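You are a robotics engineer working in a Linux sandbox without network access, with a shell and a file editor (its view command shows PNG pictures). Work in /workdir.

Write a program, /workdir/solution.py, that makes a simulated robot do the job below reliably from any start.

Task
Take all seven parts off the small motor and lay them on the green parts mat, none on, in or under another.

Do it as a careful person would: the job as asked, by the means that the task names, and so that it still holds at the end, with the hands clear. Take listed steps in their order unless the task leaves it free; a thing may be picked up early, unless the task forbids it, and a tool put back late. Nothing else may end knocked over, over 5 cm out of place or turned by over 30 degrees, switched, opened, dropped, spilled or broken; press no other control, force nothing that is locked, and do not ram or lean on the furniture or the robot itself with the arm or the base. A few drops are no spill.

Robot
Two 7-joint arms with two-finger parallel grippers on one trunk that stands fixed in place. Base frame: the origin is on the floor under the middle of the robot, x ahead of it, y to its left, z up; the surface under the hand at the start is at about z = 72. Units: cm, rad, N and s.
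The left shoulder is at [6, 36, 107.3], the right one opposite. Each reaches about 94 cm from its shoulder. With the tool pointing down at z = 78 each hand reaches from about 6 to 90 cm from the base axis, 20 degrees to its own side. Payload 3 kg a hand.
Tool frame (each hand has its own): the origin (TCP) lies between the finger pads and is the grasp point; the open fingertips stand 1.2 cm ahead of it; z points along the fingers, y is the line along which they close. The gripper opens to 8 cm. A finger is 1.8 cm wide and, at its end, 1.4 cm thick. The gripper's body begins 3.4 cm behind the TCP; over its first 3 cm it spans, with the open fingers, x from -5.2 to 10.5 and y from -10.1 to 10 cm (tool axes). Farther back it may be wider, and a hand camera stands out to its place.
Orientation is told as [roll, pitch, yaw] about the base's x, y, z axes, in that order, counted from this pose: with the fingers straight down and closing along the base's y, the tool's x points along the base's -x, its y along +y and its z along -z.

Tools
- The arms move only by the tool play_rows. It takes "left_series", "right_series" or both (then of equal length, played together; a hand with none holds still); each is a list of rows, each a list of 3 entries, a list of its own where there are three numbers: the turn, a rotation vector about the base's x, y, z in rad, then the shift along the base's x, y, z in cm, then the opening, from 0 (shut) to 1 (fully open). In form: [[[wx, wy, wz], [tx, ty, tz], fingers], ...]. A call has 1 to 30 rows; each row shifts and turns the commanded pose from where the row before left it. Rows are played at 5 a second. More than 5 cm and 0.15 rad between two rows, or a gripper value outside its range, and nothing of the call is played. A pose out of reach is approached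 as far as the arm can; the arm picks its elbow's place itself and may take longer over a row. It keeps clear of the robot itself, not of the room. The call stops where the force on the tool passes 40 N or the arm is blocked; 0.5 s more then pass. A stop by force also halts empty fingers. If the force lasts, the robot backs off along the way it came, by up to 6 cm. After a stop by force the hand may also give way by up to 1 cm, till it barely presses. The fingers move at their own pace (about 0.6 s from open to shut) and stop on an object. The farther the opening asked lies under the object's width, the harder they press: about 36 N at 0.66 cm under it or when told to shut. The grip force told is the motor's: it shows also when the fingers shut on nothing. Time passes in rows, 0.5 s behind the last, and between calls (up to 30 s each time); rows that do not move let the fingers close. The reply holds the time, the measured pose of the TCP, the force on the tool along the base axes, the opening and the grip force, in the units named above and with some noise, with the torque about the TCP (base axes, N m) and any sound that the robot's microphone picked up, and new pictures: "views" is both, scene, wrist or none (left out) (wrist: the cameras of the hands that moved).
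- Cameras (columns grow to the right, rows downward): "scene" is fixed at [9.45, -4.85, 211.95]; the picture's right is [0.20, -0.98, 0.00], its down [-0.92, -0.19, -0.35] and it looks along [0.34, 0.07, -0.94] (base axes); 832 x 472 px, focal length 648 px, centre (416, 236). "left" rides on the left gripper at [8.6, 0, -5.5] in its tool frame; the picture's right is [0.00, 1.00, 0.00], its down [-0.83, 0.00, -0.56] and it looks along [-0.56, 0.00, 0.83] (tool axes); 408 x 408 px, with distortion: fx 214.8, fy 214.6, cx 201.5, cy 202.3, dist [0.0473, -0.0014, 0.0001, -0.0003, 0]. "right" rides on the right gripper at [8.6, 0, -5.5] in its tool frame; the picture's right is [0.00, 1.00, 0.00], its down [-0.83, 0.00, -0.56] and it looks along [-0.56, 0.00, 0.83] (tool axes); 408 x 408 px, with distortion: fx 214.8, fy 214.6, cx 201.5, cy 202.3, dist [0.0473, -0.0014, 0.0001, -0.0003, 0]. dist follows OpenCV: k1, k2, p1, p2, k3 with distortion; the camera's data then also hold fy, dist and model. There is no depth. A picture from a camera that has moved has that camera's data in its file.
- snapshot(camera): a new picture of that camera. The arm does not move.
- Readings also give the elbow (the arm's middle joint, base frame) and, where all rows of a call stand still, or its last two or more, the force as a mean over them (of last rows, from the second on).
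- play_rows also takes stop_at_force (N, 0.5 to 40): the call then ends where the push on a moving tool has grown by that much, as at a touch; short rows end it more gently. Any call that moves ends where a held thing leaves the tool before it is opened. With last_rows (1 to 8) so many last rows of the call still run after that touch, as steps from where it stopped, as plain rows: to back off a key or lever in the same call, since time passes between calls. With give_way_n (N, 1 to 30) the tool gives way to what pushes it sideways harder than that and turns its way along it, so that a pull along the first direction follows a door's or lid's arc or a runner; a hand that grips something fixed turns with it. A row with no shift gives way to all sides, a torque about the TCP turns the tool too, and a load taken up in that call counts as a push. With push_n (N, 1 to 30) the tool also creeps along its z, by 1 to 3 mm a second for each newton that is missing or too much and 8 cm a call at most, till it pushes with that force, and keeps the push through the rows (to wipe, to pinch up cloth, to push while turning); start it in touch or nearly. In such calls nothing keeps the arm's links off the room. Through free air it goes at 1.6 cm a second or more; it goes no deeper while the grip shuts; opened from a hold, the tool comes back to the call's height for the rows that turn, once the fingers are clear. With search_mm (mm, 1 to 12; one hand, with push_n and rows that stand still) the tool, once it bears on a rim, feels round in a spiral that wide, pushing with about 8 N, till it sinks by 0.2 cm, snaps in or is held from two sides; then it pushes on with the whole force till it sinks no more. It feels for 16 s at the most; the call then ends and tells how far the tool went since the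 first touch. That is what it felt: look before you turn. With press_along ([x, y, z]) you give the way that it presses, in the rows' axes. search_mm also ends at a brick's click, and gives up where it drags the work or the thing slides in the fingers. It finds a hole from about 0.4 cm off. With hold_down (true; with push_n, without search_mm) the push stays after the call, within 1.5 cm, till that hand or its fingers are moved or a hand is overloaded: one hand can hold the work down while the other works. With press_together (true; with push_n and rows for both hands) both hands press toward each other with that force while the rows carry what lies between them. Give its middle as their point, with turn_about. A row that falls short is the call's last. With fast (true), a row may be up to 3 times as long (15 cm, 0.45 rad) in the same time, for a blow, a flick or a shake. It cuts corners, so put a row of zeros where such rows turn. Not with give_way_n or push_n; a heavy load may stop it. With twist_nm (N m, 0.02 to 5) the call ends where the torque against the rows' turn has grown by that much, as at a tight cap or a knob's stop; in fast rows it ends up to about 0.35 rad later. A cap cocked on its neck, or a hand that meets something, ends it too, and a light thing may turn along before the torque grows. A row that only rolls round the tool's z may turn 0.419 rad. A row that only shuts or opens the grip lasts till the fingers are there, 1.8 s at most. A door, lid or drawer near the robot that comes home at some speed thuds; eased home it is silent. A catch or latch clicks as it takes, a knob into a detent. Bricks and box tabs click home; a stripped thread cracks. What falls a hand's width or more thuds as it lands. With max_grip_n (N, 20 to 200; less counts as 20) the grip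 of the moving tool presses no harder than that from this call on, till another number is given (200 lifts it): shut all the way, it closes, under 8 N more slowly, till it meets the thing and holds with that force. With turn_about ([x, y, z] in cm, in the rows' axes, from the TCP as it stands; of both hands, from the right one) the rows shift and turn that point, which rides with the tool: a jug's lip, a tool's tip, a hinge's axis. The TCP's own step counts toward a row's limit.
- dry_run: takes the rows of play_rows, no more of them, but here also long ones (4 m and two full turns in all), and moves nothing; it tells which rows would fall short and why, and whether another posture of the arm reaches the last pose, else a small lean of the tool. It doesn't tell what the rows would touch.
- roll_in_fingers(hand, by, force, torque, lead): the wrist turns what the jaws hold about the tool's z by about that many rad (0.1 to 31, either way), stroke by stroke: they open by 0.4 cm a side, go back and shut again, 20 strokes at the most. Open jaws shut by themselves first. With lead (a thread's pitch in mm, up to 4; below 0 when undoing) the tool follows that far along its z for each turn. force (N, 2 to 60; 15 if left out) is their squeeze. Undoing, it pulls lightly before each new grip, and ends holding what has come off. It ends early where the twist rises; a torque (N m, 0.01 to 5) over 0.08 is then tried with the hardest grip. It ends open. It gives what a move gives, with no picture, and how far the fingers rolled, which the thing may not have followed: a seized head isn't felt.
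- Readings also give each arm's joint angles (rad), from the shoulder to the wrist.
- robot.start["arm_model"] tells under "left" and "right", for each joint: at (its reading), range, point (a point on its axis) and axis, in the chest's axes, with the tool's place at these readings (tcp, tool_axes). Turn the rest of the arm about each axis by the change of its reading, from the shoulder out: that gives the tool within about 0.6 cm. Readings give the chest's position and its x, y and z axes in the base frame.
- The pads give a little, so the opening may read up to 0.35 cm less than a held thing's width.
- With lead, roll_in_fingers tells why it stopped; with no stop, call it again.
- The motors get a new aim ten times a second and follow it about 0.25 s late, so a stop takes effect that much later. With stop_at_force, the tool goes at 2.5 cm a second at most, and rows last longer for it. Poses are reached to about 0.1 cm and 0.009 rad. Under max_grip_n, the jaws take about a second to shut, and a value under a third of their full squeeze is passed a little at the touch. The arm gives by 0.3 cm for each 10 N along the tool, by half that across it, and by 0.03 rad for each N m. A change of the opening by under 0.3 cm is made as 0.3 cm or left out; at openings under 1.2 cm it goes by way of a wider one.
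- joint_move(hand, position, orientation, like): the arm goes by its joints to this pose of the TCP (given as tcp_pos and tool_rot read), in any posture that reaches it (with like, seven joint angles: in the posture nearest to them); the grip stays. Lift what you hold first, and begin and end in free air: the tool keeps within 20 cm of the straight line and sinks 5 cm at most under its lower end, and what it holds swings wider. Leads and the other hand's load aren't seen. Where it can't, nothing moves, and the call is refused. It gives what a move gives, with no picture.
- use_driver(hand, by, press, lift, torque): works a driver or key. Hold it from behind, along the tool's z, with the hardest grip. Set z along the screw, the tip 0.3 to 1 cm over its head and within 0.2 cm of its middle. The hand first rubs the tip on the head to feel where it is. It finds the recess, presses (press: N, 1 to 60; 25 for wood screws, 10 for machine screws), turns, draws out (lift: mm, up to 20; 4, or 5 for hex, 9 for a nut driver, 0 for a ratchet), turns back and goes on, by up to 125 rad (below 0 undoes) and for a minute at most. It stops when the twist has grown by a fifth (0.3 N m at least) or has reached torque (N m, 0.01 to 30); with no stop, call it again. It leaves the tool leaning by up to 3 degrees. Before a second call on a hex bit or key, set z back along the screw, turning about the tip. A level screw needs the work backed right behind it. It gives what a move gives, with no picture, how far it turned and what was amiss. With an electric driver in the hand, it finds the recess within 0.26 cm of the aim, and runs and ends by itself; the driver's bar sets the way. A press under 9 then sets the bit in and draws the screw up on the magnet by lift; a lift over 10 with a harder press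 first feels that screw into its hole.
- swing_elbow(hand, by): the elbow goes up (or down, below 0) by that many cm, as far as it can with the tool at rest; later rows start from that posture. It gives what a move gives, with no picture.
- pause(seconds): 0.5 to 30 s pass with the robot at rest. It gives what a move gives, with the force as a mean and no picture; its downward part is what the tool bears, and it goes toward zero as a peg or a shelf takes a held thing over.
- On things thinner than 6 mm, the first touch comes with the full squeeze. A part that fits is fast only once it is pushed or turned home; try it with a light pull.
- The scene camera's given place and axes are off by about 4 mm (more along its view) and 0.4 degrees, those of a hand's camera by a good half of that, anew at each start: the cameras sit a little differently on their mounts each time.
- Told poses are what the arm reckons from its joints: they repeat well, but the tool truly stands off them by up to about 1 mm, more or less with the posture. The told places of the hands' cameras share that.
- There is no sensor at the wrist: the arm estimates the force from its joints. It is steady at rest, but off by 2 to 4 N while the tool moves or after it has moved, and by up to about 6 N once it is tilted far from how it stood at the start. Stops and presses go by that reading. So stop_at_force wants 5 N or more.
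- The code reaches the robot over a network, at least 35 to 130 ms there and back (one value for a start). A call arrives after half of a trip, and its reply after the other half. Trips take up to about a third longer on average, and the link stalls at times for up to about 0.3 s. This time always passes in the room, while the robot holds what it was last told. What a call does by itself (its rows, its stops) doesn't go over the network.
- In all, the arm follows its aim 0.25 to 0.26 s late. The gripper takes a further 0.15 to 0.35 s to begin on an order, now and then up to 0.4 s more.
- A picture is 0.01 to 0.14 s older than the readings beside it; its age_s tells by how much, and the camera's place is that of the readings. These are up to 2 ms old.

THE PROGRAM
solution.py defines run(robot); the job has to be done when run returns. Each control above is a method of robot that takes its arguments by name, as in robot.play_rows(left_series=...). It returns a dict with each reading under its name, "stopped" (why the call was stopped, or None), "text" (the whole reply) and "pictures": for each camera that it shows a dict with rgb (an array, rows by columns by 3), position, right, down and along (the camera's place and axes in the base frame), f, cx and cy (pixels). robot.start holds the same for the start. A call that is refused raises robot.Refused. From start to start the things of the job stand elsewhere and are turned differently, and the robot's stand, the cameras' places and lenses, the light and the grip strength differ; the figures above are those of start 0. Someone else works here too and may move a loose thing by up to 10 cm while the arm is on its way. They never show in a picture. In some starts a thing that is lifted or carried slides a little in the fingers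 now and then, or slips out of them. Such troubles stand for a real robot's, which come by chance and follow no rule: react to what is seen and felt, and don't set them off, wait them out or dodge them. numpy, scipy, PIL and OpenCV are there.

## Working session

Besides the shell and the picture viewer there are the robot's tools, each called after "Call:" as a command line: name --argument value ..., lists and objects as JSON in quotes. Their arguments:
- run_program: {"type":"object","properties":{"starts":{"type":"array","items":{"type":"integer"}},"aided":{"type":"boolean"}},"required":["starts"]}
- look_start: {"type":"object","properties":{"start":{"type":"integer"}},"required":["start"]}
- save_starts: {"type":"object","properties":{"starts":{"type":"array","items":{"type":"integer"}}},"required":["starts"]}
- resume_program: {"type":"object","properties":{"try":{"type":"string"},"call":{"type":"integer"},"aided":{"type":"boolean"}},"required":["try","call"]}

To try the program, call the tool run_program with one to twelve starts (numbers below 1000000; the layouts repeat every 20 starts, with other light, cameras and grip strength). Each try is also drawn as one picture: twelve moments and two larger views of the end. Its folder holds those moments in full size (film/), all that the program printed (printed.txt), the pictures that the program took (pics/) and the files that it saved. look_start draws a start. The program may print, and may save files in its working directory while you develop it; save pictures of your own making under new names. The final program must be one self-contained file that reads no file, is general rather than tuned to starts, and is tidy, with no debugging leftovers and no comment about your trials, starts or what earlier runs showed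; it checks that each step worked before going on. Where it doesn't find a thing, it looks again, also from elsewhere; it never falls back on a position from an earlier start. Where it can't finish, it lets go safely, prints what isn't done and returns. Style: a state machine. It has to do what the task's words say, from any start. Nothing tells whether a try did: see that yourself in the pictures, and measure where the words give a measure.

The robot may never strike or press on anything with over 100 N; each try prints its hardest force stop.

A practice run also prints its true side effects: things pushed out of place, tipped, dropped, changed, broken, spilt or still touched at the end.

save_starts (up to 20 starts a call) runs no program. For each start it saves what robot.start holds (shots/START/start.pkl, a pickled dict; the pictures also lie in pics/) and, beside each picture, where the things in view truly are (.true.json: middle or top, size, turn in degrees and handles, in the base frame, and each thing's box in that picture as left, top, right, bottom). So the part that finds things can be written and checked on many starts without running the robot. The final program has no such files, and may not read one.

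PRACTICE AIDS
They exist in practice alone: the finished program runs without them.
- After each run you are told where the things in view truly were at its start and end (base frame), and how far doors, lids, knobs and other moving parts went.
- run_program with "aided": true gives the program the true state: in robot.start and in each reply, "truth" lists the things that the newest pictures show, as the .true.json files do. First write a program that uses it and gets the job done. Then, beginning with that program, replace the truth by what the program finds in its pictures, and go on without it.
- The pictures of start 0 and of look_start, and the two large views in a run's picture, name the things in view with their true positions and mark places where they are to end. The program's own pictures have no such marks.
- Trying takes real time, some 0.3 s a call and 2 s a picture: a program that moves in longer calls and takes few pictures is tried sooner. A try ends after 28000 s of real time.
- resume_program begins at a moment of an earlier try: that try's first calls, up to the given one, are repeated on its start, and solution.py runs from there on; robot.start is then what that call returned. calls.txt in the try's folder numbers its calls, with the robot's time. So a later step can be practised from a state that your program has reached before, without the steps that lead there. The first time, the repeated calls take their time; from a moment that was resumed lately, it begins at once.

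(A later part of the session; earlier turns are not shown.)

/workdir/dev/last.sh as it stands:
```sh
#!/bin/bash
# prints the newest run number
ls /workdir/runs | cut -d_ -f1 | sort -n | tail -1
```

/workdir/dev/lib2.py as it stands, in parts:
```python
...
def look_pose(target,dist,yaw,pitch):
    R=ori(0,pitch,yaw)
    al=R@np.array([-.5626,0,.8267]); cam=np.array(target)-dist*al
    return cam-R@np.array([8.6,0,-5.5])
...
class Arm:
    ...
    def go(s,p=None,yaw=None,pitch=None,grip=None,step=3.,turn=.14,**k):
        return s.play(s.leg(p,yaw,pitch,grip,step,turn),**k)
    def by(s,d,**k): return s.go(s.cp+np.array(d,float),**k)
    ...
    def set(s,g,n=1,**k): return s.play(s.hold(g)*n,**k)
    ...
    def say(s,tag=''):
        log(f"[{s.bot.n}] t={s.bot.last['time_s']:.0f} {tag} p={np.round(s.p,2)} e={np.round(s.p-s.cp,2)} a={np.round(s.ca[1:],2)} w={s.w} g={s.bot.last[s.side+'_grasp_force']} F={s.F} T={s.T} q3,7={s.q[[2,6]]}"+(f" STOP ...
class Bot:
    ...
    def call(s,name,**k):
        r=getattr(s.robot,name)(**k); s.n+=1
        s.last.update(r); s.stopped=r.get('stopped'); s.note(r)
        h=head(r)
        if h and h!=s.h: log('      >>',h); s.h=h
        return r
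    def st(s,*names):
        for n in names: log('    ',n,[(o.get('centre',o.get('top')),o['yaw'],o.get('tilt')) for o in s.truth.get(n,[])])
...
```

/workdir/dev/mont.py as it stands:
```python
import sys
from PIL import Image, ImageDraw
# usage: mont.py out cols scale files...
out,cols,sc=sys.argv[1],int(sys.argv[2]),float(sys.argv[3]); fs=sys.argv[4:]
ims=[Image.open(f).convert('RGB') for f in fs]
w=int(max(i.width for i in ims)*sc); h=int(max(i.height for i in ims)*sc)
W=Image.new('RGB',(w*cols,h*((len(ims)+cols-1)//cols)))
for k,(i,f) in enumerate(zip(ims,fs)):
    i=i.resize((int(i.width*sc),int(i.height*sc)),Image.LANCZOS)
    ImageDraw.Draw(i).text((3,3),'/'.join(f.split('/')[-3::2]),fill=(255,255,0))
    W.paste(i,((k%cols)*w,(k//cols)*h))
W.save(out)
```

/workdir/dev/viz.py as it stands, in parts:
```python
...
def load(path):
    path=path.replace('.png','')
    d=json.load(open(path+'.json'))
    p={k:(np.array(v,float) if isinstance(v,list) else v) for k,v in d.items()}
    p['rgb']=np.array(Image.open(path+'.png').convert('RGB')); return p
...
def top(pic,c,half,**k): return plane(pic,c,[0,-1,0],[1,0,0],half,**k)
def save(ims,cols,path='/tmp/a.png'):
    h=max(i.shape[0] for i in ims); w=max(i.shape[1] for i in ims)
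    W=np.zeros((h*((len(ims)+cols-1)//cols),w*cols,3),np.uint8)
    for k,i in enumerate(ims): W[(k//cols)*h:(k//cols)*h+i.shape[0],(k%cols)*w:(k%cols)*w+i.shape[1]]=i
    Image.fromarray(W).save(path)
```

```bash
cd /workdir/dev; cat > e9.py <<'EOF'
def run(robot):
    b=Bot(robot); L=b.L; Rr=b.Rt
    M=np.array([58.6,12.]); mat=np.array([56.6,-20.5])
    H='short cam housing'
    L.go(yaw=-math.pi/2); L.go([M[0]-3.85,M[1],92],grip=.22); L.say('above'); 
    L.go([M[0]-3.85,M[1],87.0],step=.4,stop_at_force=6,views='wrist'); L.say('in')
    L.set(0,views='wrist'); L.say('shut'); b.st(H)
    L.by([0,0,1.5],step=.3); L.by([0,0,3],step=1,views='wrist'); L.say('up'); b.st(H,'finned head')
    b.call('pause',seconds=1); L.say('weigh')
    P=mat+[-9-3.85,0]
    L.go([P[0],P[1],91.5]); L.go([P[0],P[1],78],views='wrist'); L.say('over'); b.st(H)
    L.go([P[0],P[1],74],step=.25,stop_at_force=7,views='wrist'); L.say('down'); b.st(H)
    L.set(.22); L.by([0,0,5],step=1); L.go([P[0],P[1],95],views='wrist'); b.st(H)
    L.go([M[0],M[1],96],grip=1)
    for yaw,pitch,d in [(-1.57,0,17),(-1.57,.6,17),(0,.6,17),(0,0,17),(0,-.4,19)]:
        L.go(look_pose([M[0],M[1],84],d,yaw,pitch),yaw,pitch,views='wrist'); L.say('view')
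    L.go([M[0],M[1],96],0,0)
EOF
cat lib2.py e9.py > ../solution.py
```

```text
(no output)
```

Call:
resume_program --try "009_start8" --call 171 --aided true

```text
start 8: the program ran to its end; ended at 484 s after 20 calls; force stops 0; side effects: none; picture: runs/010_start8/film.png
truly, at the start (base frame, cm): green parts mat top [56.6, -20.5, 72.4], turned -90.0 degrees; copper head gasket middle [57.2, 12.0, 80.1], turned -90.0 degrees; finned head middle [58.6, 12.0, 82.4], turned -90.0 degrees; short cam housing middle [58.6, 12.0, 86.2], turned -90.0 degrees; black head bolt middle [55.4, 15.2, 84.0], turned -90.0 degrees; black head bolt middle [55.4, 8.8, 84.0], turned -90.0 degrees; black head bolt middle [61.8, 15.2, 84.0], turned -90.0 degrees; black head bolt middle [61.8, 8.8, 84.0], turned -90.0 degrees; tee socket wrench middle [55.6, 33.0, 78.0], turned 0.0 degrees; leaflet middle [85.4, 18.2, 85.3], turned -89.0 degrees
truly, at the end (base frame, cm): green parts mat top [56.6, -20.5, 72.4], turned -90.0 degrees; copper head gasket middle [57.2, 12.0, 80.1], turned -90.0 degrees; finned head middle [58.6, 12.0, 82.4], turned -90.0 degrees; short cam housing middle [47.5, -20.6, 74.0], turned -90.0 degrees; black head bolt middle [61.8, -34.1, 73.0], turned 40.0 degrees; black head bolt middle [66.2, -29.8, 73.0], turned -123.0 degrees; black head bolt middle [64.0, -32.1, 73.0], turned 42.0 degrees; black head bolt middle [69.0, -26.7, 73.0], turned 51.0 degrees; tee socket wrench middle [55.6, 33.0, 78.0], turned 0.0 degrees; leaflet middle [85.4, 18.2, 85.3], turned -89.0 degrees
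```

```bash
cd /workdir; d=$(ls -d runs/$(dev/last.sh)_*); echo $d; cat $d/log.txt | cut -c1-200; ls $d/pics/*.png | xargs -n1 basename | tail -14 | tr '\n' ' '; python3 dev/mont.py /tmp/a.png 4 1 $(ls $d/pics/*left.png | tail -11)
```

```text
runs/010_start8
[2] t=449 above p=[54.8  12.02 91.98] e=[ 0.05  0.02 -0.02] a=[-0.   -1.57] w=1.74 g=0.0 F=[ 1.2 -0.6  2.2] T=[-0.07  0.03  0.06] q3,7=[ 0.251 -1.068]
[3] t=452 in p=[54.79 12.02 87.02] e=[0.04 0.02 0.02] a=[-0.   -1.57] w=1.74 g=0.0 F=[0.2 0.2 2.3] T=[-0.2  -0.03 -0.06] q3,7=[ 0.188 -1.054]
[4] t=453 shut p=[54.78 12.03 87.  ] e=[0.03 0.03 0.  ] a=[-0.   -1.57] w=0.99 g=34.2 F=[-0.3  0.5  2.2] T=[-0.01 -0.15  0.  ] q3,7=[ 0.188 -1.052]
     short cam housing [([58.6, 12.0, 86.3], -90.0, 0)]
[6] t=456 up p=[54.8  12.07 91.48] e=[ 0.05  0.07 -0.02] a=[-0.   -1.57] w=0.99 g=33.9 F=[ 0.2  0.6 -5.6] T=[-0.2   0.21 -0.03] q3,7=[ 0.206 -1.08 ]
     short cam housing [([58.7, 12.0, 90.7], -91.0, 0)]
     finned head [([58.6, 12.0, 82.4], -90.0, 0)]
[7] t=458 weigh p=[54.79 12.06 91.46] e=[ 0.04  0.06 -0.04] a=[-0.   -1.57] w=0.99 g=33.5 F=[ 0.1  0.5 -5.2] T=[-0.2   0.21 -0.02] q3,7=[ 0.206 -1.08 ]
[9] t=462 over p=[ 43.77 -20.49  78.1 ] e=[0.02 0.01 0.1 ] a=[-0.   -1.57] w=0.99 g=34.0 F=[ 1.1 -0.2 -2.8] T=[-0.14  0.35  0.  ] q3,7=[ 0.267 -0.421]
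     short cam housing [([47.6, -20.6, 77.3], -90.0, 0)]
[10] t=466 down p=[ 43.68 -20.54  74.76] e=[0. 0. 0.] a=[-0.01 -1.58] w=0.99 g=34.3 F=[ 1.1  0.2 -4.2] T=[-0.05  0.25 -0.04] q3,7=[ 0.251 -0.412] STOP=stopped in row 16 (left hand): the force on the t
     short cam housing [([47.5, -20.6, 74.0], -91.0, 0)]
     short cam housing [([47.5, -20.6, 74.0], -90.0, 0)]
[15] t=475 view p=[58.69 13.01 92.5 ] e=[ 0.09  0.05 -0.05] a=[ 0.   -1.57] w=8.01 g=0.1 F=[ 0.6 -0.9  2. ] T=[-0.02 -0.02  0.04] q3,7=[ 0.222 -1.091]
[16] t=477 view p=[58.69  8.11 91.58] e=[ 0.09  0.14 -0.02] a=[ 0.6  -1.57] w=8.01 g=0.0 F=[ 0.8 -1.1  1.6] T=[-0.13 -0.03 -0.12] q3,7=[ 0.127 -0.674]
[17] t=480 view p=[62.77 12.2  91.58] e=[ 0.14  0.2  -0.02] a=[0.6 0. ] w=8.01 g=0.0 F=[-0.8 -0.1  1. ] T=[-0.12 -0.16  0.05] q3,7=[0.    0.295]
[18] t=481 view p=[57.76 12.13 92.52] e=[ 0.12  0.13 -0.03] a=[0. 0.] w=8.01 g=0.1 F=[ 2.5  0.4 -0.5] T=[-0.17  0.23 -0.02] q3,7=[-0.042  0.428]
[19] t=483 view p=[52.81 12.13 92.52] e=[ 0.11  0.13 -0.07] a=[-0.4  0. ] w=8.01 g=0.1 F=[ 1.4 -1.5  1. ] T=[0.17 0.04 0.03] q3,7=[-0.197  1.056]
215_left.png 216_left.png 218_left.png 221_left.png 222_left.png 225_left.png 228_left.png 229_left.png 230_left.png 231_left.png 232_left.png 
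```

View /tmp/a.png

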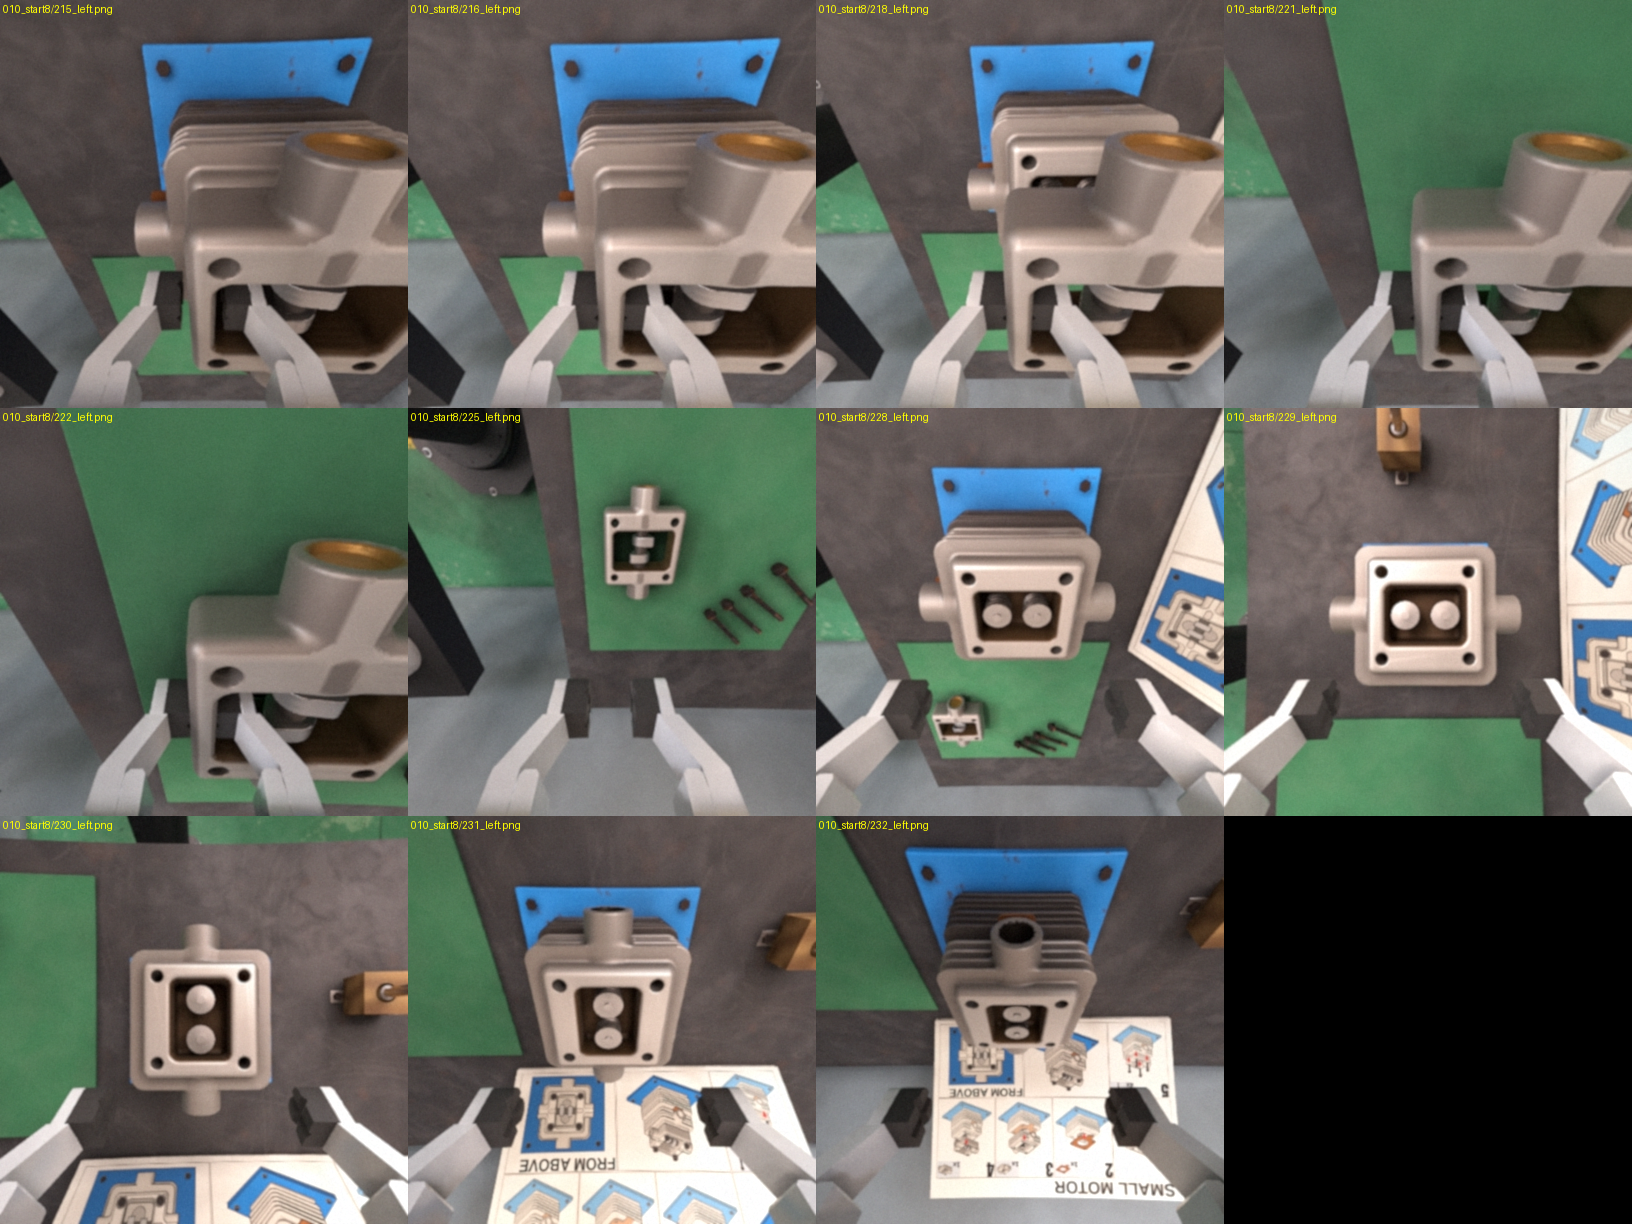

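```bash
cd /workdir/dev; python3 -c "
from viz import *
D='../runs/010_start8/pics/'
save([top(load(D+'230_left'),[58.6,12,84.6],8,res=45),top(load(D+'228_left'),[58.6,12,84.6],8,res=45)],2)
"
```

```text
(no output)
```

View /tmp/a.png

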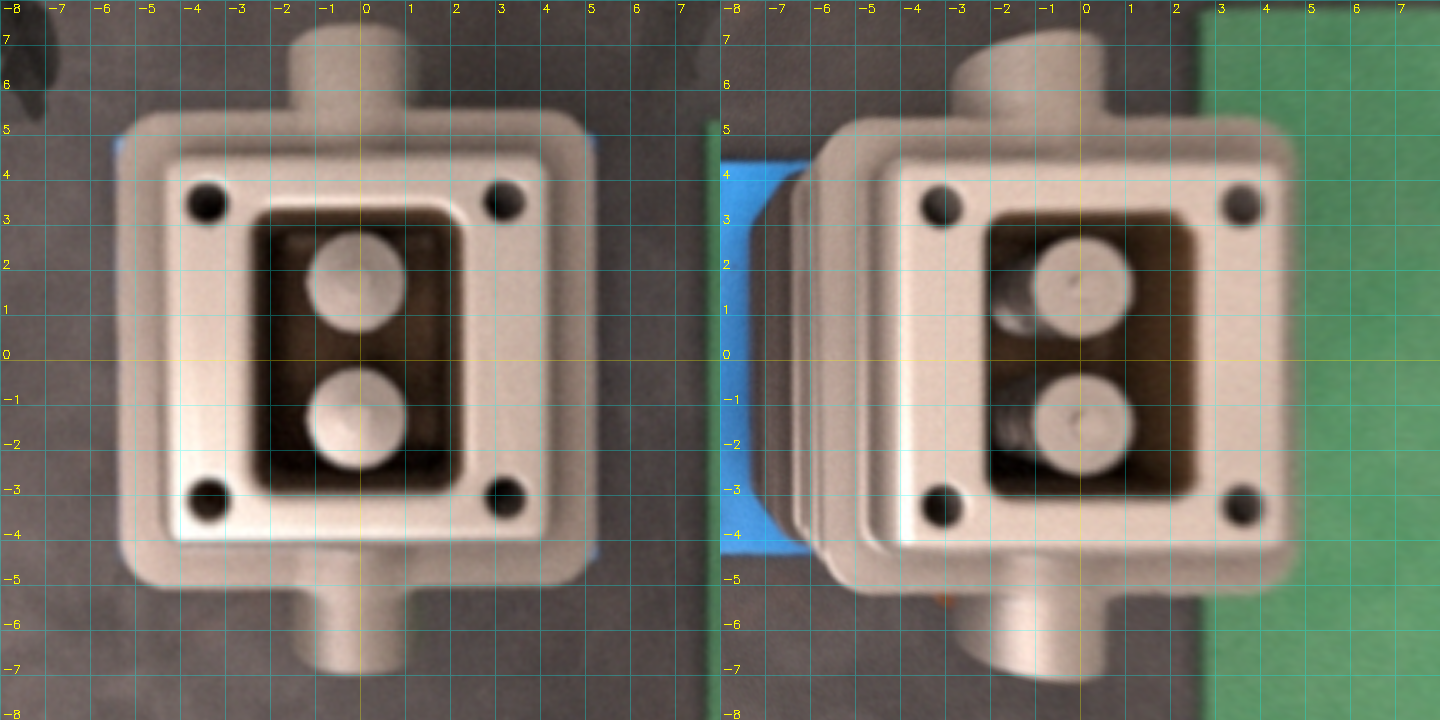

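```bash
cd /workdir/dev; cat > hs.py <<'EOF'
def housing(b,M,mat):
    L=b.L
    L.go(yaw=-math.pi/2); L.go([M[0]-3.85,M[1],90],grip=.22)
    L.go([M[0]-3.85,M[1],87.0],step=.6)
    L.set(0); L.by([0,0,1.5],step=.5); L.by([0,0,3])
    P=mat+[-9-3.85,0]
    L.go([P[0],P[1],91.5]); L.go([P[0],P[1],76]); L.go([P[0],P[1],74],step=.25,stop_at_force=7)
    L.set(.22); L.by([0,0,5],step=2); L.go([P[0],P[1],93])
EOF
cat > e10.py <<'EOF'
def run(robot):
    b=Bot(robot); L=b.L; Rr=b.Rt
    M=np.array([58.6,12.]); mat=np.array([56.6,-20.5])
    housing(b,M,mat)
    H='finned head'
    L.go([M[0],M[1]+3.37,90],0,0,grip=.3)
    L.go([M[0],M[1]+3.37,86.3],views='wrist'); L.say('above')
    L.go([M[0],M[1]+3.37,83.8],step=.15,stop_at_force=6,views='wrist'); L.say('in')
    L.by([0,0,.1])
    L.set(0,views='wrist'); L.say('shut'); b.st(H)
    L.by([0,0,1.5],step=.3); L.by([0,0,2],step=1,views='wrist'); L.say('up'); b.st(H,'copper head gasket')
    b.call('pause',seconds=1); L.say('weigh')
    P=mat+[7,11.5+3.37]
    L.go([P[0],P[1],L.cp[2]],step=2); L.go([P[0],P[1],79],step=2,views='wrist'); L.say('over'); b.st(H)
    L.go([P[0],P[1],75],step=.25,stop_at_force=10,views='wrist'); L.say('down'); b.st(H)
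    L.set(.3); L.by([0,0,5],step=1); L.go([P[0],P[1],92],views='wrist'); b.st(H)
    L.go([M[0],M[1],92],grip=1)
    for yaw,pitch,d in [(-1.57,0,17),(-1.57,-.4,17),(0,.6,17),(0,0,17)]:
        L.go(look_pose([M[0]-2,M[1],80],d,yaw,pitch),yaw,pitch,views='wrist'); L.say('view')
    L.go([M[0],M[1],96],0,0)
EOF
cat lib2.py hs.py e10.py > ../solution.py
```

```text
(no output)
```

Call:
resume_program --try "009_start8" --call 171 --aided true

```text
start 8: the program ran to its end; ended at 502 s after 32 calls; force stops 0; side effects: none; picture: runs/011_start8/film.png
truly, at the start (base frame, cm): green parts mat top [56.6, -20.5, 72.4], turned -90.0 degrees; copper head gasket middle [57.2, 12.0, 80.1], turned -90.0 degrees; finned head middle [58.6, 12.0, 82.4], turned -90.0 degrees; short cam housing middle [58.6, 12.0, 86.2], turned -90.0 degrees; black head bolt middle [55.4, 15.2, 84.0], turned -90.0 degrees; black head bolt middle [55.4, 8.8, 84.0], turned -90.0 degrees; black head bolt middle [61.8, 15.2, 84.0], turned -90.0 degrees; black head bolt middle [61.8, 8.8, 84.0], turned -90.0 degrees; tee socket wrench middle [55.6, 33.0, 78.0], turned 0.0 degrees; leaflet middle [85.4, 18.2, 85.3], turned -89.0 degrees
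truly, at the end (base frame, cm): green parts mat top [56.6, -20.5, 72.4], turned -90.0 degrees; copper head gasket middle [57.2, 12.0, 80.1], turned -90.0 degrees; finned head middle [58.8, 11.3, 82.4], turned -94.0 degrees; short cam housing middle [47.5, -20.5, 74.0], turned -90.0 degrees; black head bolt middle [61.8, -34.1, 73.0], turned 40.0 degrees; black head bolt middle [66.2, -29.8, 73.0], turned -123.0 degrees; black head bolt middle [64.0, -32.1, 73.0], turned 42.0 degrees; black head bolt middle [69.0, -26.7, 73.0], turned 51.0 degrees; tee socket wrench middle [55.6, 33.0, 78.0], turned 0.0 degrees; leaflet middle [85.4, 18.2, 85.3], turned -89.0 degrees
```

```bash
cd /workdir; d=$(ls -d runs/$(dev/last.sh)_*); echo $d; cat $d/log.txt | cut -c1-170; ls $d/pics/*.png | xargs -n1 basename | tail -11 | tr '\n' ' '; python3 dev/mont.py /tmp/a.png 4 1 $(ls $d/pics/*left.png | tail -11)
```

```text
runs/011_start8
[14] t=469 above p=[58.61 15.34 86.31] e=[ 0.01 -0.03  0.01] a=[0. 0.] w=2.4 g=0.2 F=[-0.7  0.2  1.6] T=[-0.24 -0.15 -0.03] q3,7=[-0.009  0.365]
[15] t=471 in p=[58.61 15.31 85.6 ] e=[0. 0. 0.] a=[0. 0.] w=2.4 g=0.0 F=[-0.6 -0.1  1.9] T=[-0.1  -0.11 -0.01] q3,7=[-0.009  0.363] STOP=stopped in row 8 (left hand): th
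[17] t=473 shut p=[58.61 15.34 85.69] e=[ 0.    0.03 -0.01] a=[0. 0.] w=2.19 g=34.3 F=[ 0.1 -0.1  1.4] T=[ 0.03 -0.08  0.  ] q3,7=[-0.014  0.375]
     finned head [([58.6, 12.0, 82.4], -90.0, 0)]
[19] t=475 up p=[58.65 15.34 89.07] e=[-0.04  0.01 -0.07] a=[-0.  0.] w=0.0 g=26.8 F=[-0.4 -0.7  0.6] T=[-0.1  -0.08  0.02] q3,7=[-0.014  0.377]
     finned head [([58.8, 11.3, 82.4], -94.0, 0)]
     copper head gasket [([57.2, 12.0, 80.1], -90.0, 0)]
[20] t=477 weigh p=[58.66 15.34 89.07] e=[-0.03  0.01 -0.07] a=[-0.  0.] w=0.0 g=26.6 F=[-0.4 -0.7  0.7] T=[-0.11 -0.08  0.03] q3,7=[-0.014  0.375]
[22] t=481 over p=[63.62 -5.71 79.03] e=[ 0.02 -0.08  0.03] a=[-0.  0.] w=0.0 g=27.0 F=[ 1.  -0.3  1. ] T=[-0.09  0.03  0.01] q3,7=[0.038 0.654]
     finned head [([58.8, 11.3, 82.4], -94.0, 0)]
[23] t=485 down p=[63.59 -5.72 75.01] e=[-0.01 -0.09  0.01] a=[-0.  0.] w=0.0 g=26.6 F=[ 0.4 -0.7  1.7] T=[-0.07  0.02  0.02] q3,7=[0.035 0.656]
     finned head [([58.8, 11.3, 82.4], -94.0, 0)]
     finned head [([58.8, 11.3, 82.4], -94.0, 0)]
[28] t=494 view p=[56.61 12.97 88.53] e=[ 0.01  0.01 -0.02] a=[ 0.   -1.57] w=8.01 g=0.1 F=[-0.6 -1.2  1.5] T=[-0.05 -0.13 -0.02] q3,7=[ 0.229 -1.056]
[29] t=496 view p=[56.64 16.21 87.42] e=[ 0.04 -0.01 -0.08] a=[-0.4  -1.57] w=8.01 g=0.0 F=[ 0.6 -1.1  0.4] T=[-0.05 -0.01 -0.04] q3,7=[ 0.496 -1.724]
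[30] t=499 view p=[60.56 11.95 87.62] e=[-0.07 -0.05  0.02] a=[0.6 0. ] w=8.01 g=0.1 F=[0.8 1.9 2.7] T=[-0.27 -0.1   0.07] q3,7=[-0.005  0.281]
[31] t=500 view p=[55.7  11.99 88.53] e=[ 0.06 -0.01 -0.02] a=[0. 0.] w=8.01 g=0.1 F=[ 2.3 -0.3  1.3] T=[-0.12  0.28  0.03] q3,7=[-0.087  0.421]
227_left.png 228_left.png 230_left.png 232_left.png 235_left.png 236_left.png 240_left.png 242_left.png 243_left.png 244_left.png 245_left.png 
```

View /tmp/a.png

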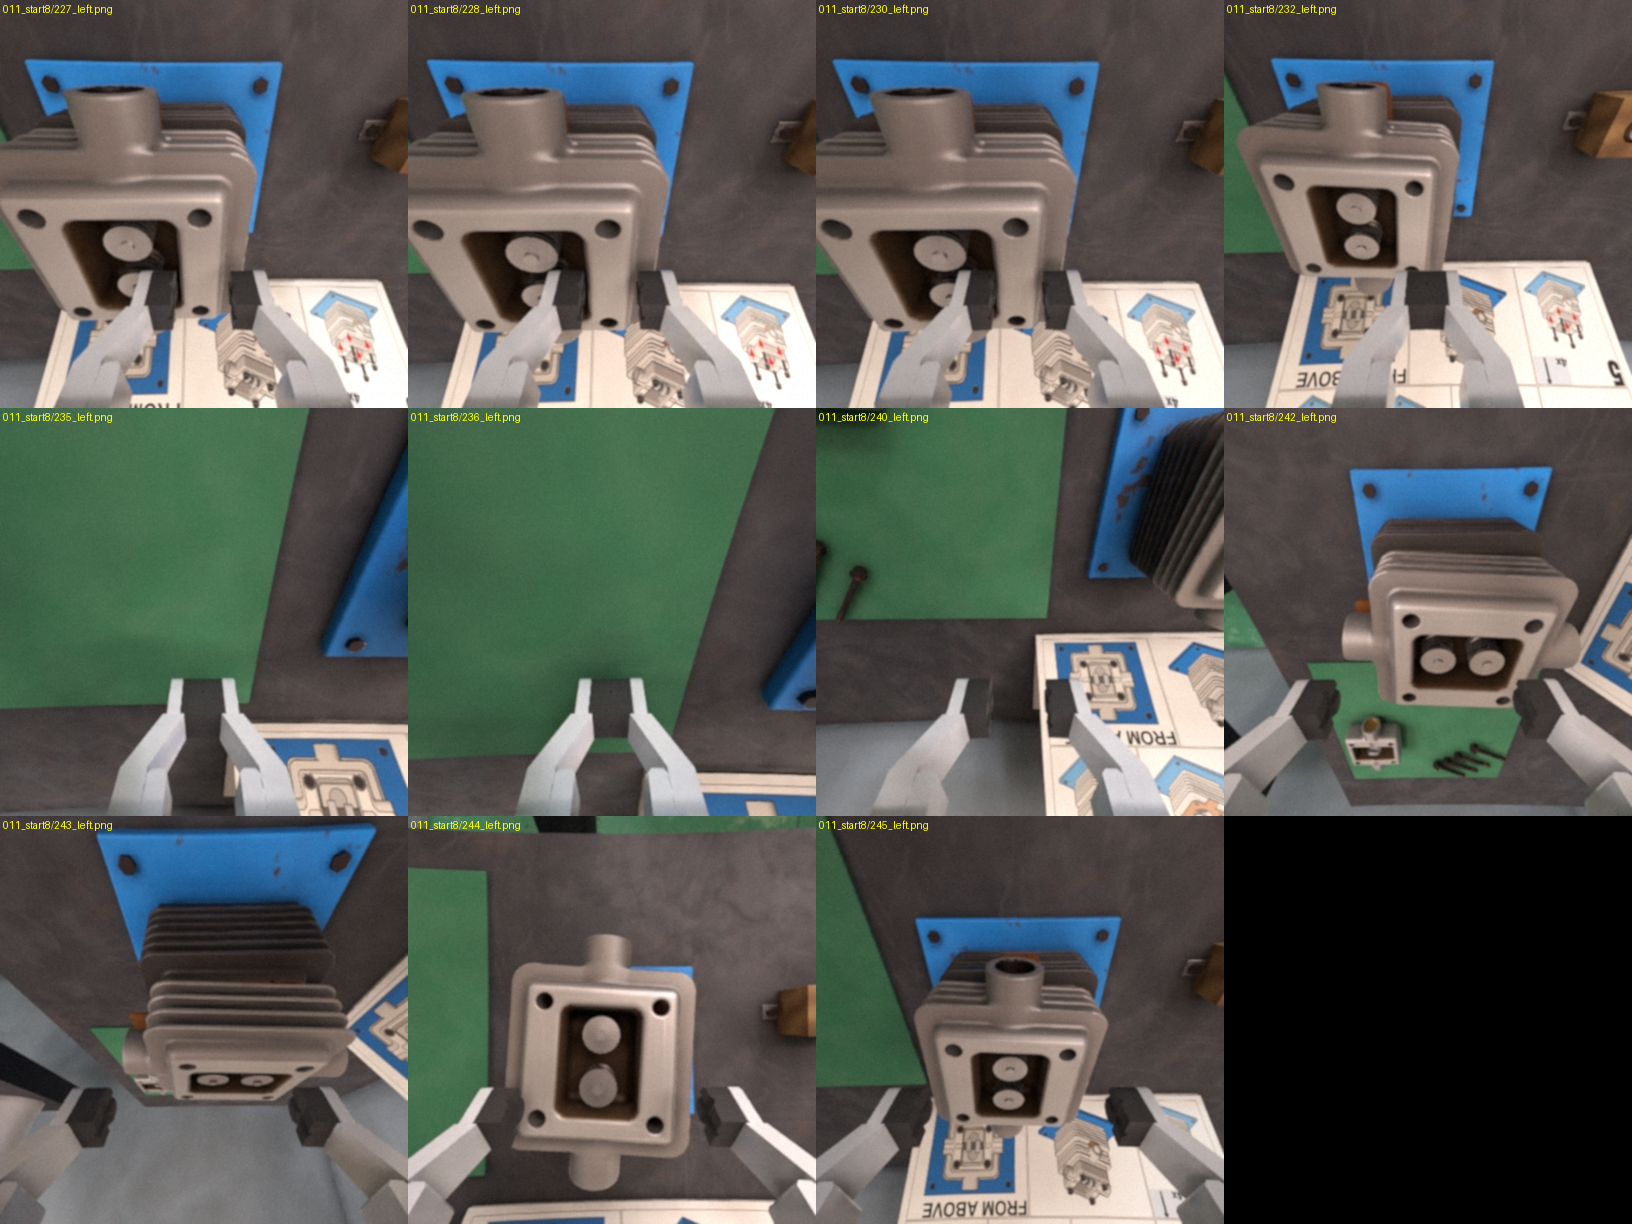

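```bash
cd /workdir; ls; ls dev; cat dev/lib2.py; cat dev/e8.py; cat dev/hs.py; cat dev/e10.py; cat dev/viz.py
```

```text
dev
pics
runs
shots
solution.py
start0
e1.py
e10.py
e2.py
e3.py
e4.py
e5.py
e6.py
e7.py
e8.py
e9.py
hs.py
last.sh
lib0.py
lib1.py
lib2.py
mont.py
viz.py
import math, time, pickle
import numpy as np, cv2
from scipy.spatial.transform import Rotation as Rot
R0=np.diag([-1.,1.,-1.])
LOG=open('log.txt','w',buffering=1)
def log(*a): print(*a,file=LOG)
def ori(roll=0,pitch=0,yaw=0):
    return Rot.from_euler('xyz',[roll,pitch,yaw]).as_matrix()@R0
def look_pose(target,dist,yaw,pitch):
    R=ori(0,pitch,yaw)
    al=R@np.array([-.5626,0,.8267]); cam=np.array(target)-dist*al
    return cam-R@np.array([8.6,0,-5.5])
Z3=[0.,0.,0.]
class Arm:
    def __init__(s,bot,side):
        s.bot=bot; s.side=side; s.sign=1 if side=='left' else -1; s.grip=min(1.,s.w/8) if s.bot.last[side+'_grasp_force']<5 else 0.; s.sync()
    def az(s,p): return math.atan2(p[1]-36*s.sign,p[0]-6)
    def sync(s):
        s.cp=s.p; s.ca=np.array(s.bot.last[s.side+'_tool_rot'],float)
        g=s.az(s.p)+s.sign*s.q[6]
        s.ca[2]+=2*math.pi*round((g-s.ca[2])/(2*math.pi))
    @property
    def p(s): return np.array(s.bot.last[s.side+'_tcp_pos'],float)
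    @property
    def R(s): return ori(*s.bot.last[s.side+'_tool_rot'])
    @property
    def w(s): return s.bot.last[s.side+'_gripper_width']
    @property
    def F(s): return np.array(s.bot.last[s.side+'_ft_force'])
    @property
    def T(s): return np.array(s.bot.last[s.side+'_torque'])
    @property
    def q(s): return np.array(s.bot.last[s.side+'_joint angles'])
    def leg(s,p=None,yaw=None,pitch=None,grip=None,step=3.,turn=.14,roll=0.):
        p=s.cp if p is None else np.array(p,float)
        a=np.array([roll,s.ca[1] if pitch is None else pitch,s.ca[2] if yaw is None else yaw])
        if grip is not None: s.grip=grip
        d=p-s.cp; da=a-s.ca
        if np.linalg.norm(d)<1e-9 and np.abs(da[:2]).max()<1e-9 and np.abs(a[:2]).max()<1e-6: turn=.41
        n=max(1,math.ceil(np.linalg.norm(d)/step),math.ceil(np.linalg.norm(da)/turn))
        Rs=[ori(*(s.ca+da*i/n)) for i in range(n+1)]
        s.cp=p.copy(); s.ca=a
        return [[list(Rot.from_matrix(Rs[i+1]@Rs[i].T).as_rotvec()),list(d/n),s.grip] for i in range(n)]
    def play(s,rows,**k):
        for i in range(0,len(rows),30):
            r=s.bot.call('play_rows',**{s.side+'_series':rows[i:i+30]},**k)
            if r['stopped']: s.sync(); return r
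        if np.linalg.norm(s.p-s.cp)>.8: log('SHORT',s.p-s.cp); s.sync()
        return r
    def go(s,p=None,yaw=None,pitch=None,grip=None,step=3.,turn=.14,**k):
        return s.play(s.leg(p,yaw,pitch,grip,step,turn),**k)
    def by(s,d,**k): return s.go(s.cp+np.array(d,float),**k)
    def hold(s,g): s.grip=g; return [[Z3,Z3,g]]
    def set(s,g,n=1,**k): return s.play(s.hold(g)*n,**k)
    def snap(s): return s.bot.call('snapshot',camera=s.side)['pictures'][s.side]
    def say(s,tag=''):
        log(f"[{s.bot.n}] t={s.bot.last['time_s']:.0f} {tag} p={np.round(s.p,2)} e={np.round(s.p-s.cp,2)} a={np.round(s.ca[1:],2)} w={s.w} g={s.bot.last[s.side+'_grasp_force']} F={s.F} T={s.T} q3,7={s.q[[2,6]]}"+(f" STOP={s.bot.stopped[:90]}" if s.bot.stopped else ''))
class Bot:
    def __init__(s,robot):
        s.robot=robot; s.last=dict(robot.start); s.n=0; s.stopped=None; s.h=''
        if 'left_tcp_pos' not in s.last: s.call('pause',seconds=.5)
        s.L=Arm(s,'left'); s.Rt=Arm(s,'right'); s.truth={}
        s.note(robot.start)
    def note(s,r):
        t=r.get('truth')
        if t:
            t=t['things'] if isinstance(t,dict) else t
            new={}
            for o in t: new.setdefault(o['name'],[]).append(o)
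            if not hasattr(s,'truth'): s.truth={}
            s.truth.update(new)
    def call(s,name,**k):
        r=getattr(s.robot,name)(**k); s.n+=1
        s.last.update(r); s.stopped=r.get('stopped'); s.note(r)
        h=head(r)
        if h and h!=s.h: log('      >>',h); s.h=h
        return r
    def st(s,*names):
        for n in names: log('    ',n,[(o.get('centre',o.get('top')),o['yaw'],o.get('tilt')) for o in s.truth.get(n,[])])
def head(r):
    return ' | '.join(l for l in r['text'].split('\n') if not l.startswith(('left','right','chest','time_s','taken','stopped')))
STROKE=math.radians(240)
def qs(b,A,tag): log('   ',tag,'q',np.round(A.q,2).tolist(),'elbow',b.last[A.side+'_elbow'])
def unscrew(b,B):
    L=b.L
    top=L.az(B)-.785+STROKE/2
    a=math.pi/3*round((top-STROKE)/(math.pi/3))
    L.go([B[0],B[1],97],pitch=0,grip=.32)
    L.go(yaw=a)
    L.go([B[0],B[1],89.3],step=1,stop_at_force=8); L.say('on head')
    for k in range(14):
        L.play(L.hold(0.)+L.leg(yaw=a+STROKE)+L.leg(L.cp+[0,0,.45])+L.hold(0.),max_grip_n=50)
        if b.stopped: L.say(f'stroke {k}')
        if L.p[2]-L.cp[2]>-.12 and not b.stopped: break
        L.play(L.leg([B[0],B[1],89.3+.083*(k+1)])+L.hold(.32)+L.leg(yaw=a))
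    L.say(f'stroke {k}')
    L.go([B[0],B[1],90.15]); L.set(.4)
    L.snap(); b.st('black head bolt')
def run(robot):
    b=Bot(robot); L=b.L; Rr=b.Rt
    M=np.array(b.truth['finned head'][0]['centre']); mat=np.array(b.truth['green parts mat'][0]['top'])
    Rr.go([58,Rr.cp[1],124]); Rr.go([58,mat[1]-18,124],0,.5); qs(b,Rr,'parked')
    for k,(d,yaw) in enumerate([((-3.2,3.2),-1.2),((3.2,3.2),-1.57),((-3.2,-3.2),-.8),((3.2,-3.2),-2.3)]):
        B=M[:2]+d
        unscrew(b,B)
        L.by([0,0,3]); L.go(yaw=yaw); L.go(pitch=-.785); qs(b,L,'tilt')
        u=np.array([math.cos(yaw),math.sin(yaw)])
        G=B-.2*u
        L.go([G[0],G[1],89.6],step=.8,stop_at_force=8,views='both'); L.say('regrip')
        L.set(0,views='wrist'); L.say('shut')
        L.by([0,0,1.5],step=.2,stop_at_force=8); L.say('free?')
        if b.stopped: return
        L.by([0,0,9],step=1,stop_at_force=10,views='wrist'); L.say('out'); b.st('black head bolt')
        if b.stopped: return
        P=np.array([mat[0]+2+2.3*k,mat[1]-10+2.3*k,0]); yw=L.az(P)+.1-math.pi
        L.go(pitch=0); L.go(yaw=yw); L.go([M[0]-3,M[1]-18,98]); L.go([P[0],P[1],84],pitch=.785,views='wrist'); L.say('tilted'); qs(b,L,'tilt'); b.st('black head bolt')
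        L.go([P[0],P[1],76]); L.go([P[0],P[1],73.5],step=.25,stop_at_force=6,views='wrist'); L.say('down'); b.st('black head bolt')
        L.set(.35,views='wrist'); b.st('black head bolt')
        L.by([0,0,8]); L.go([M[0]-3,M[1]-18,98],pitch=0); Rr.snap(); b.st('black head bolt')
    L.go([M[0],M[1],100],yaw=0); L.snap()
def housing(b,M,mat):
    L=b.L
    L.go(yaw=-math.pi/2); L.go([M[0]-3.85,M[1],90],grip=.22)
    L.go([M[0]-3.85,M[1],87.0],step=.6)
    L.set(0); L.by([0,0,1.5],step=.5); L.by([0,0,3])
    P=mat+[-9-3.85,0]
    L.go([P[0],P[1],91.5]); L.go([P[0],P[1],76]); L.go([P[0],P[1],74],step=.25,stop_at_force=7)
    L.set(.22); L.by([0,0,5],step=2); L.go([P[0],P[1],93])
def run(robot):
    b=Bot(robot); L=b.L; Rr=b.Rt
    M=np.array([58.6,12.]); mat=np.array([56.6,-20.5])
    housing(b,M,mat)
    H='finned head'
    L.go([M[0],M[1]+3.37,90],0,0,grip=.3)
    L.go([M[0],M[1]+3.37,86.3],views='wrist'); L.say('above')
    L.go([M[0],M[1]+3.37,83.8],step=.15,stop_at_force=6,views='wrist'); L.say('in')
    L.by([0,0,.1])
    L.set(0,views='wrist'); L.say('shut'); b.st(H)
    L.by([0,0,1.5],step=.3); L.by([0,0,2],step=1,views='wrist'); L.say('up'); b.st(H,'copper head gasket')
    b.call('pause',seconds=1); L.say('weigh')
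    P=mat+[7,11.5+3.37]
    L.go([P[0],P[1],L.cp[2]],step=2); L.go([P[0],P[1],79],step=2,views='wrist'); L.say('over'); b.st(H)
    L.go([P[0],P[1],75],step=.25,stop_at_force=10,views='wrist'); L.say('down'); b.st(H)
    L.set(.3); L.by([0,0,5],step=1); L.go([P[0],P[1],92],views='wrist'); b.st(H)
    L.go([M[0],M[1],92],grip=1)
    for yaw,pitch,d in [(-1.57,0,17),(-1.57,-.4,17),(0,.6,17),(0,0,17)]:
        L.go(look_pose([M[0]-2,M[1],80],d,yaw,pitch),yaw,pitch,views='wrist'); L.say('view')
    L.go([M[0],M[1],96],0,0)
import json, numpy as np, cv2
from PIL import Image
def load(path):
    path=path.replace('.png','')
    d=json.load(open(path+'.json'))
    p={k:(np.array(v,float) if isinstance(v,list) else v) for k,v in d.items()}
    p['rgb']=np.array(Image.open(path+'.png').convert('RGB')); return p
def project(pic,P):
    P=np.asarray(P,float); d=P-pic['position']
    z=d@pic['along']; z=np.where(z>1e-3,z,1e-3)
    x=d@pic['right']/z; y=d@pic['down']/z
    if 'dist' in pic:
        k1,k2,p1,p2,k3=pic['dist']; r2=np.minimum(x*x+y*y,4); s=1+k1*r2+k2*r2**2+k3*r2**3
        x,y=x*s+2*p1*x*y+p2*(r2+2*x*x),y*s+p1*(r2+2*y*y)+2*p2*x*y
    return np.stack([pic['f']*x+pic['cx'],pic.get('fy',pic['f'])*y+pic['cy']],-1)
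def plane(pic,o,u,v,half,res=50,grid=1,gain=1.0):
    # picture of plane through o: right=u, up=v
    if np.isscalar(half): half=(half,half)
    nx,ny=int(2*half[0]*res),int(2*half[1]*res)
    a,b=np.meshgrid((np.arange(nx)+.5)/res-half[0],half[1]-(np.arange(ny)+.5)/res)
    P=np.array(o,float)+a[...,None]*np.array(u,float)+b[...,None]*np.array(v,float)
    uv=project(pic,P).astype(np.float32)
    im=cv2.remap(pic['rgb'],uv[...,0],uv[...,1],cv2.INTER_CUBIC)
    im=np.clip(255*(im/255.)**(1/gain),0,255).astype(np.uint8)
    if grid:
        ov=im.copy()
        for k in range(-int(half[0]),int(half[0])+1,grid):
            x=int((k+half[0])*res); cv2.line(ov,(x,0),(x,ny),(0,255,255) if k else (255,255,0),1)
        for k in range(-int(half[1]),int(half[1])+1,grid):
            y=int((half[1]-k)*res); cv2.line(ov,(0,y),(nx,y),(0,255,255) if k else (255,255,0),1)
        im=cv2.addWeighted(im,.7,ov,.3,0)
        for k in range(-int(half[0]),int(half[0])+1,grid):
            cv2.putText(im,str(k),(int((k+half[0])*res)+2,12),0,.4,(255,255,0),1)
        for k in range(-int(half[1]),int(half[1])+1,grid):
            cv2.putText(im,str(k),(2,int((half[1]-k)*res)-2),0,.4,(255,255,0),1)
    return im
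def top(pic,c,half,**k): return plane(pic,c,[0,-1,0],[1,0,0],half,**k)
def save(ims,cols,path='/tmp/a.png'):
    h=max(i.shape[0] for i in ims); w=max(i.shape[1] for i in ims)
    W=np.zeros((h*((len(ims)+cols-1)//cols),w*cols,3),np.uint8)
    for k,i in enumerate(ims): W[(k//cols)*h:(k//cols)*h+i.shape[0],(k%cols)*w:(k%cols)*w+i.shape[1]]=i
    Image.fromarray(W).save(path)
```

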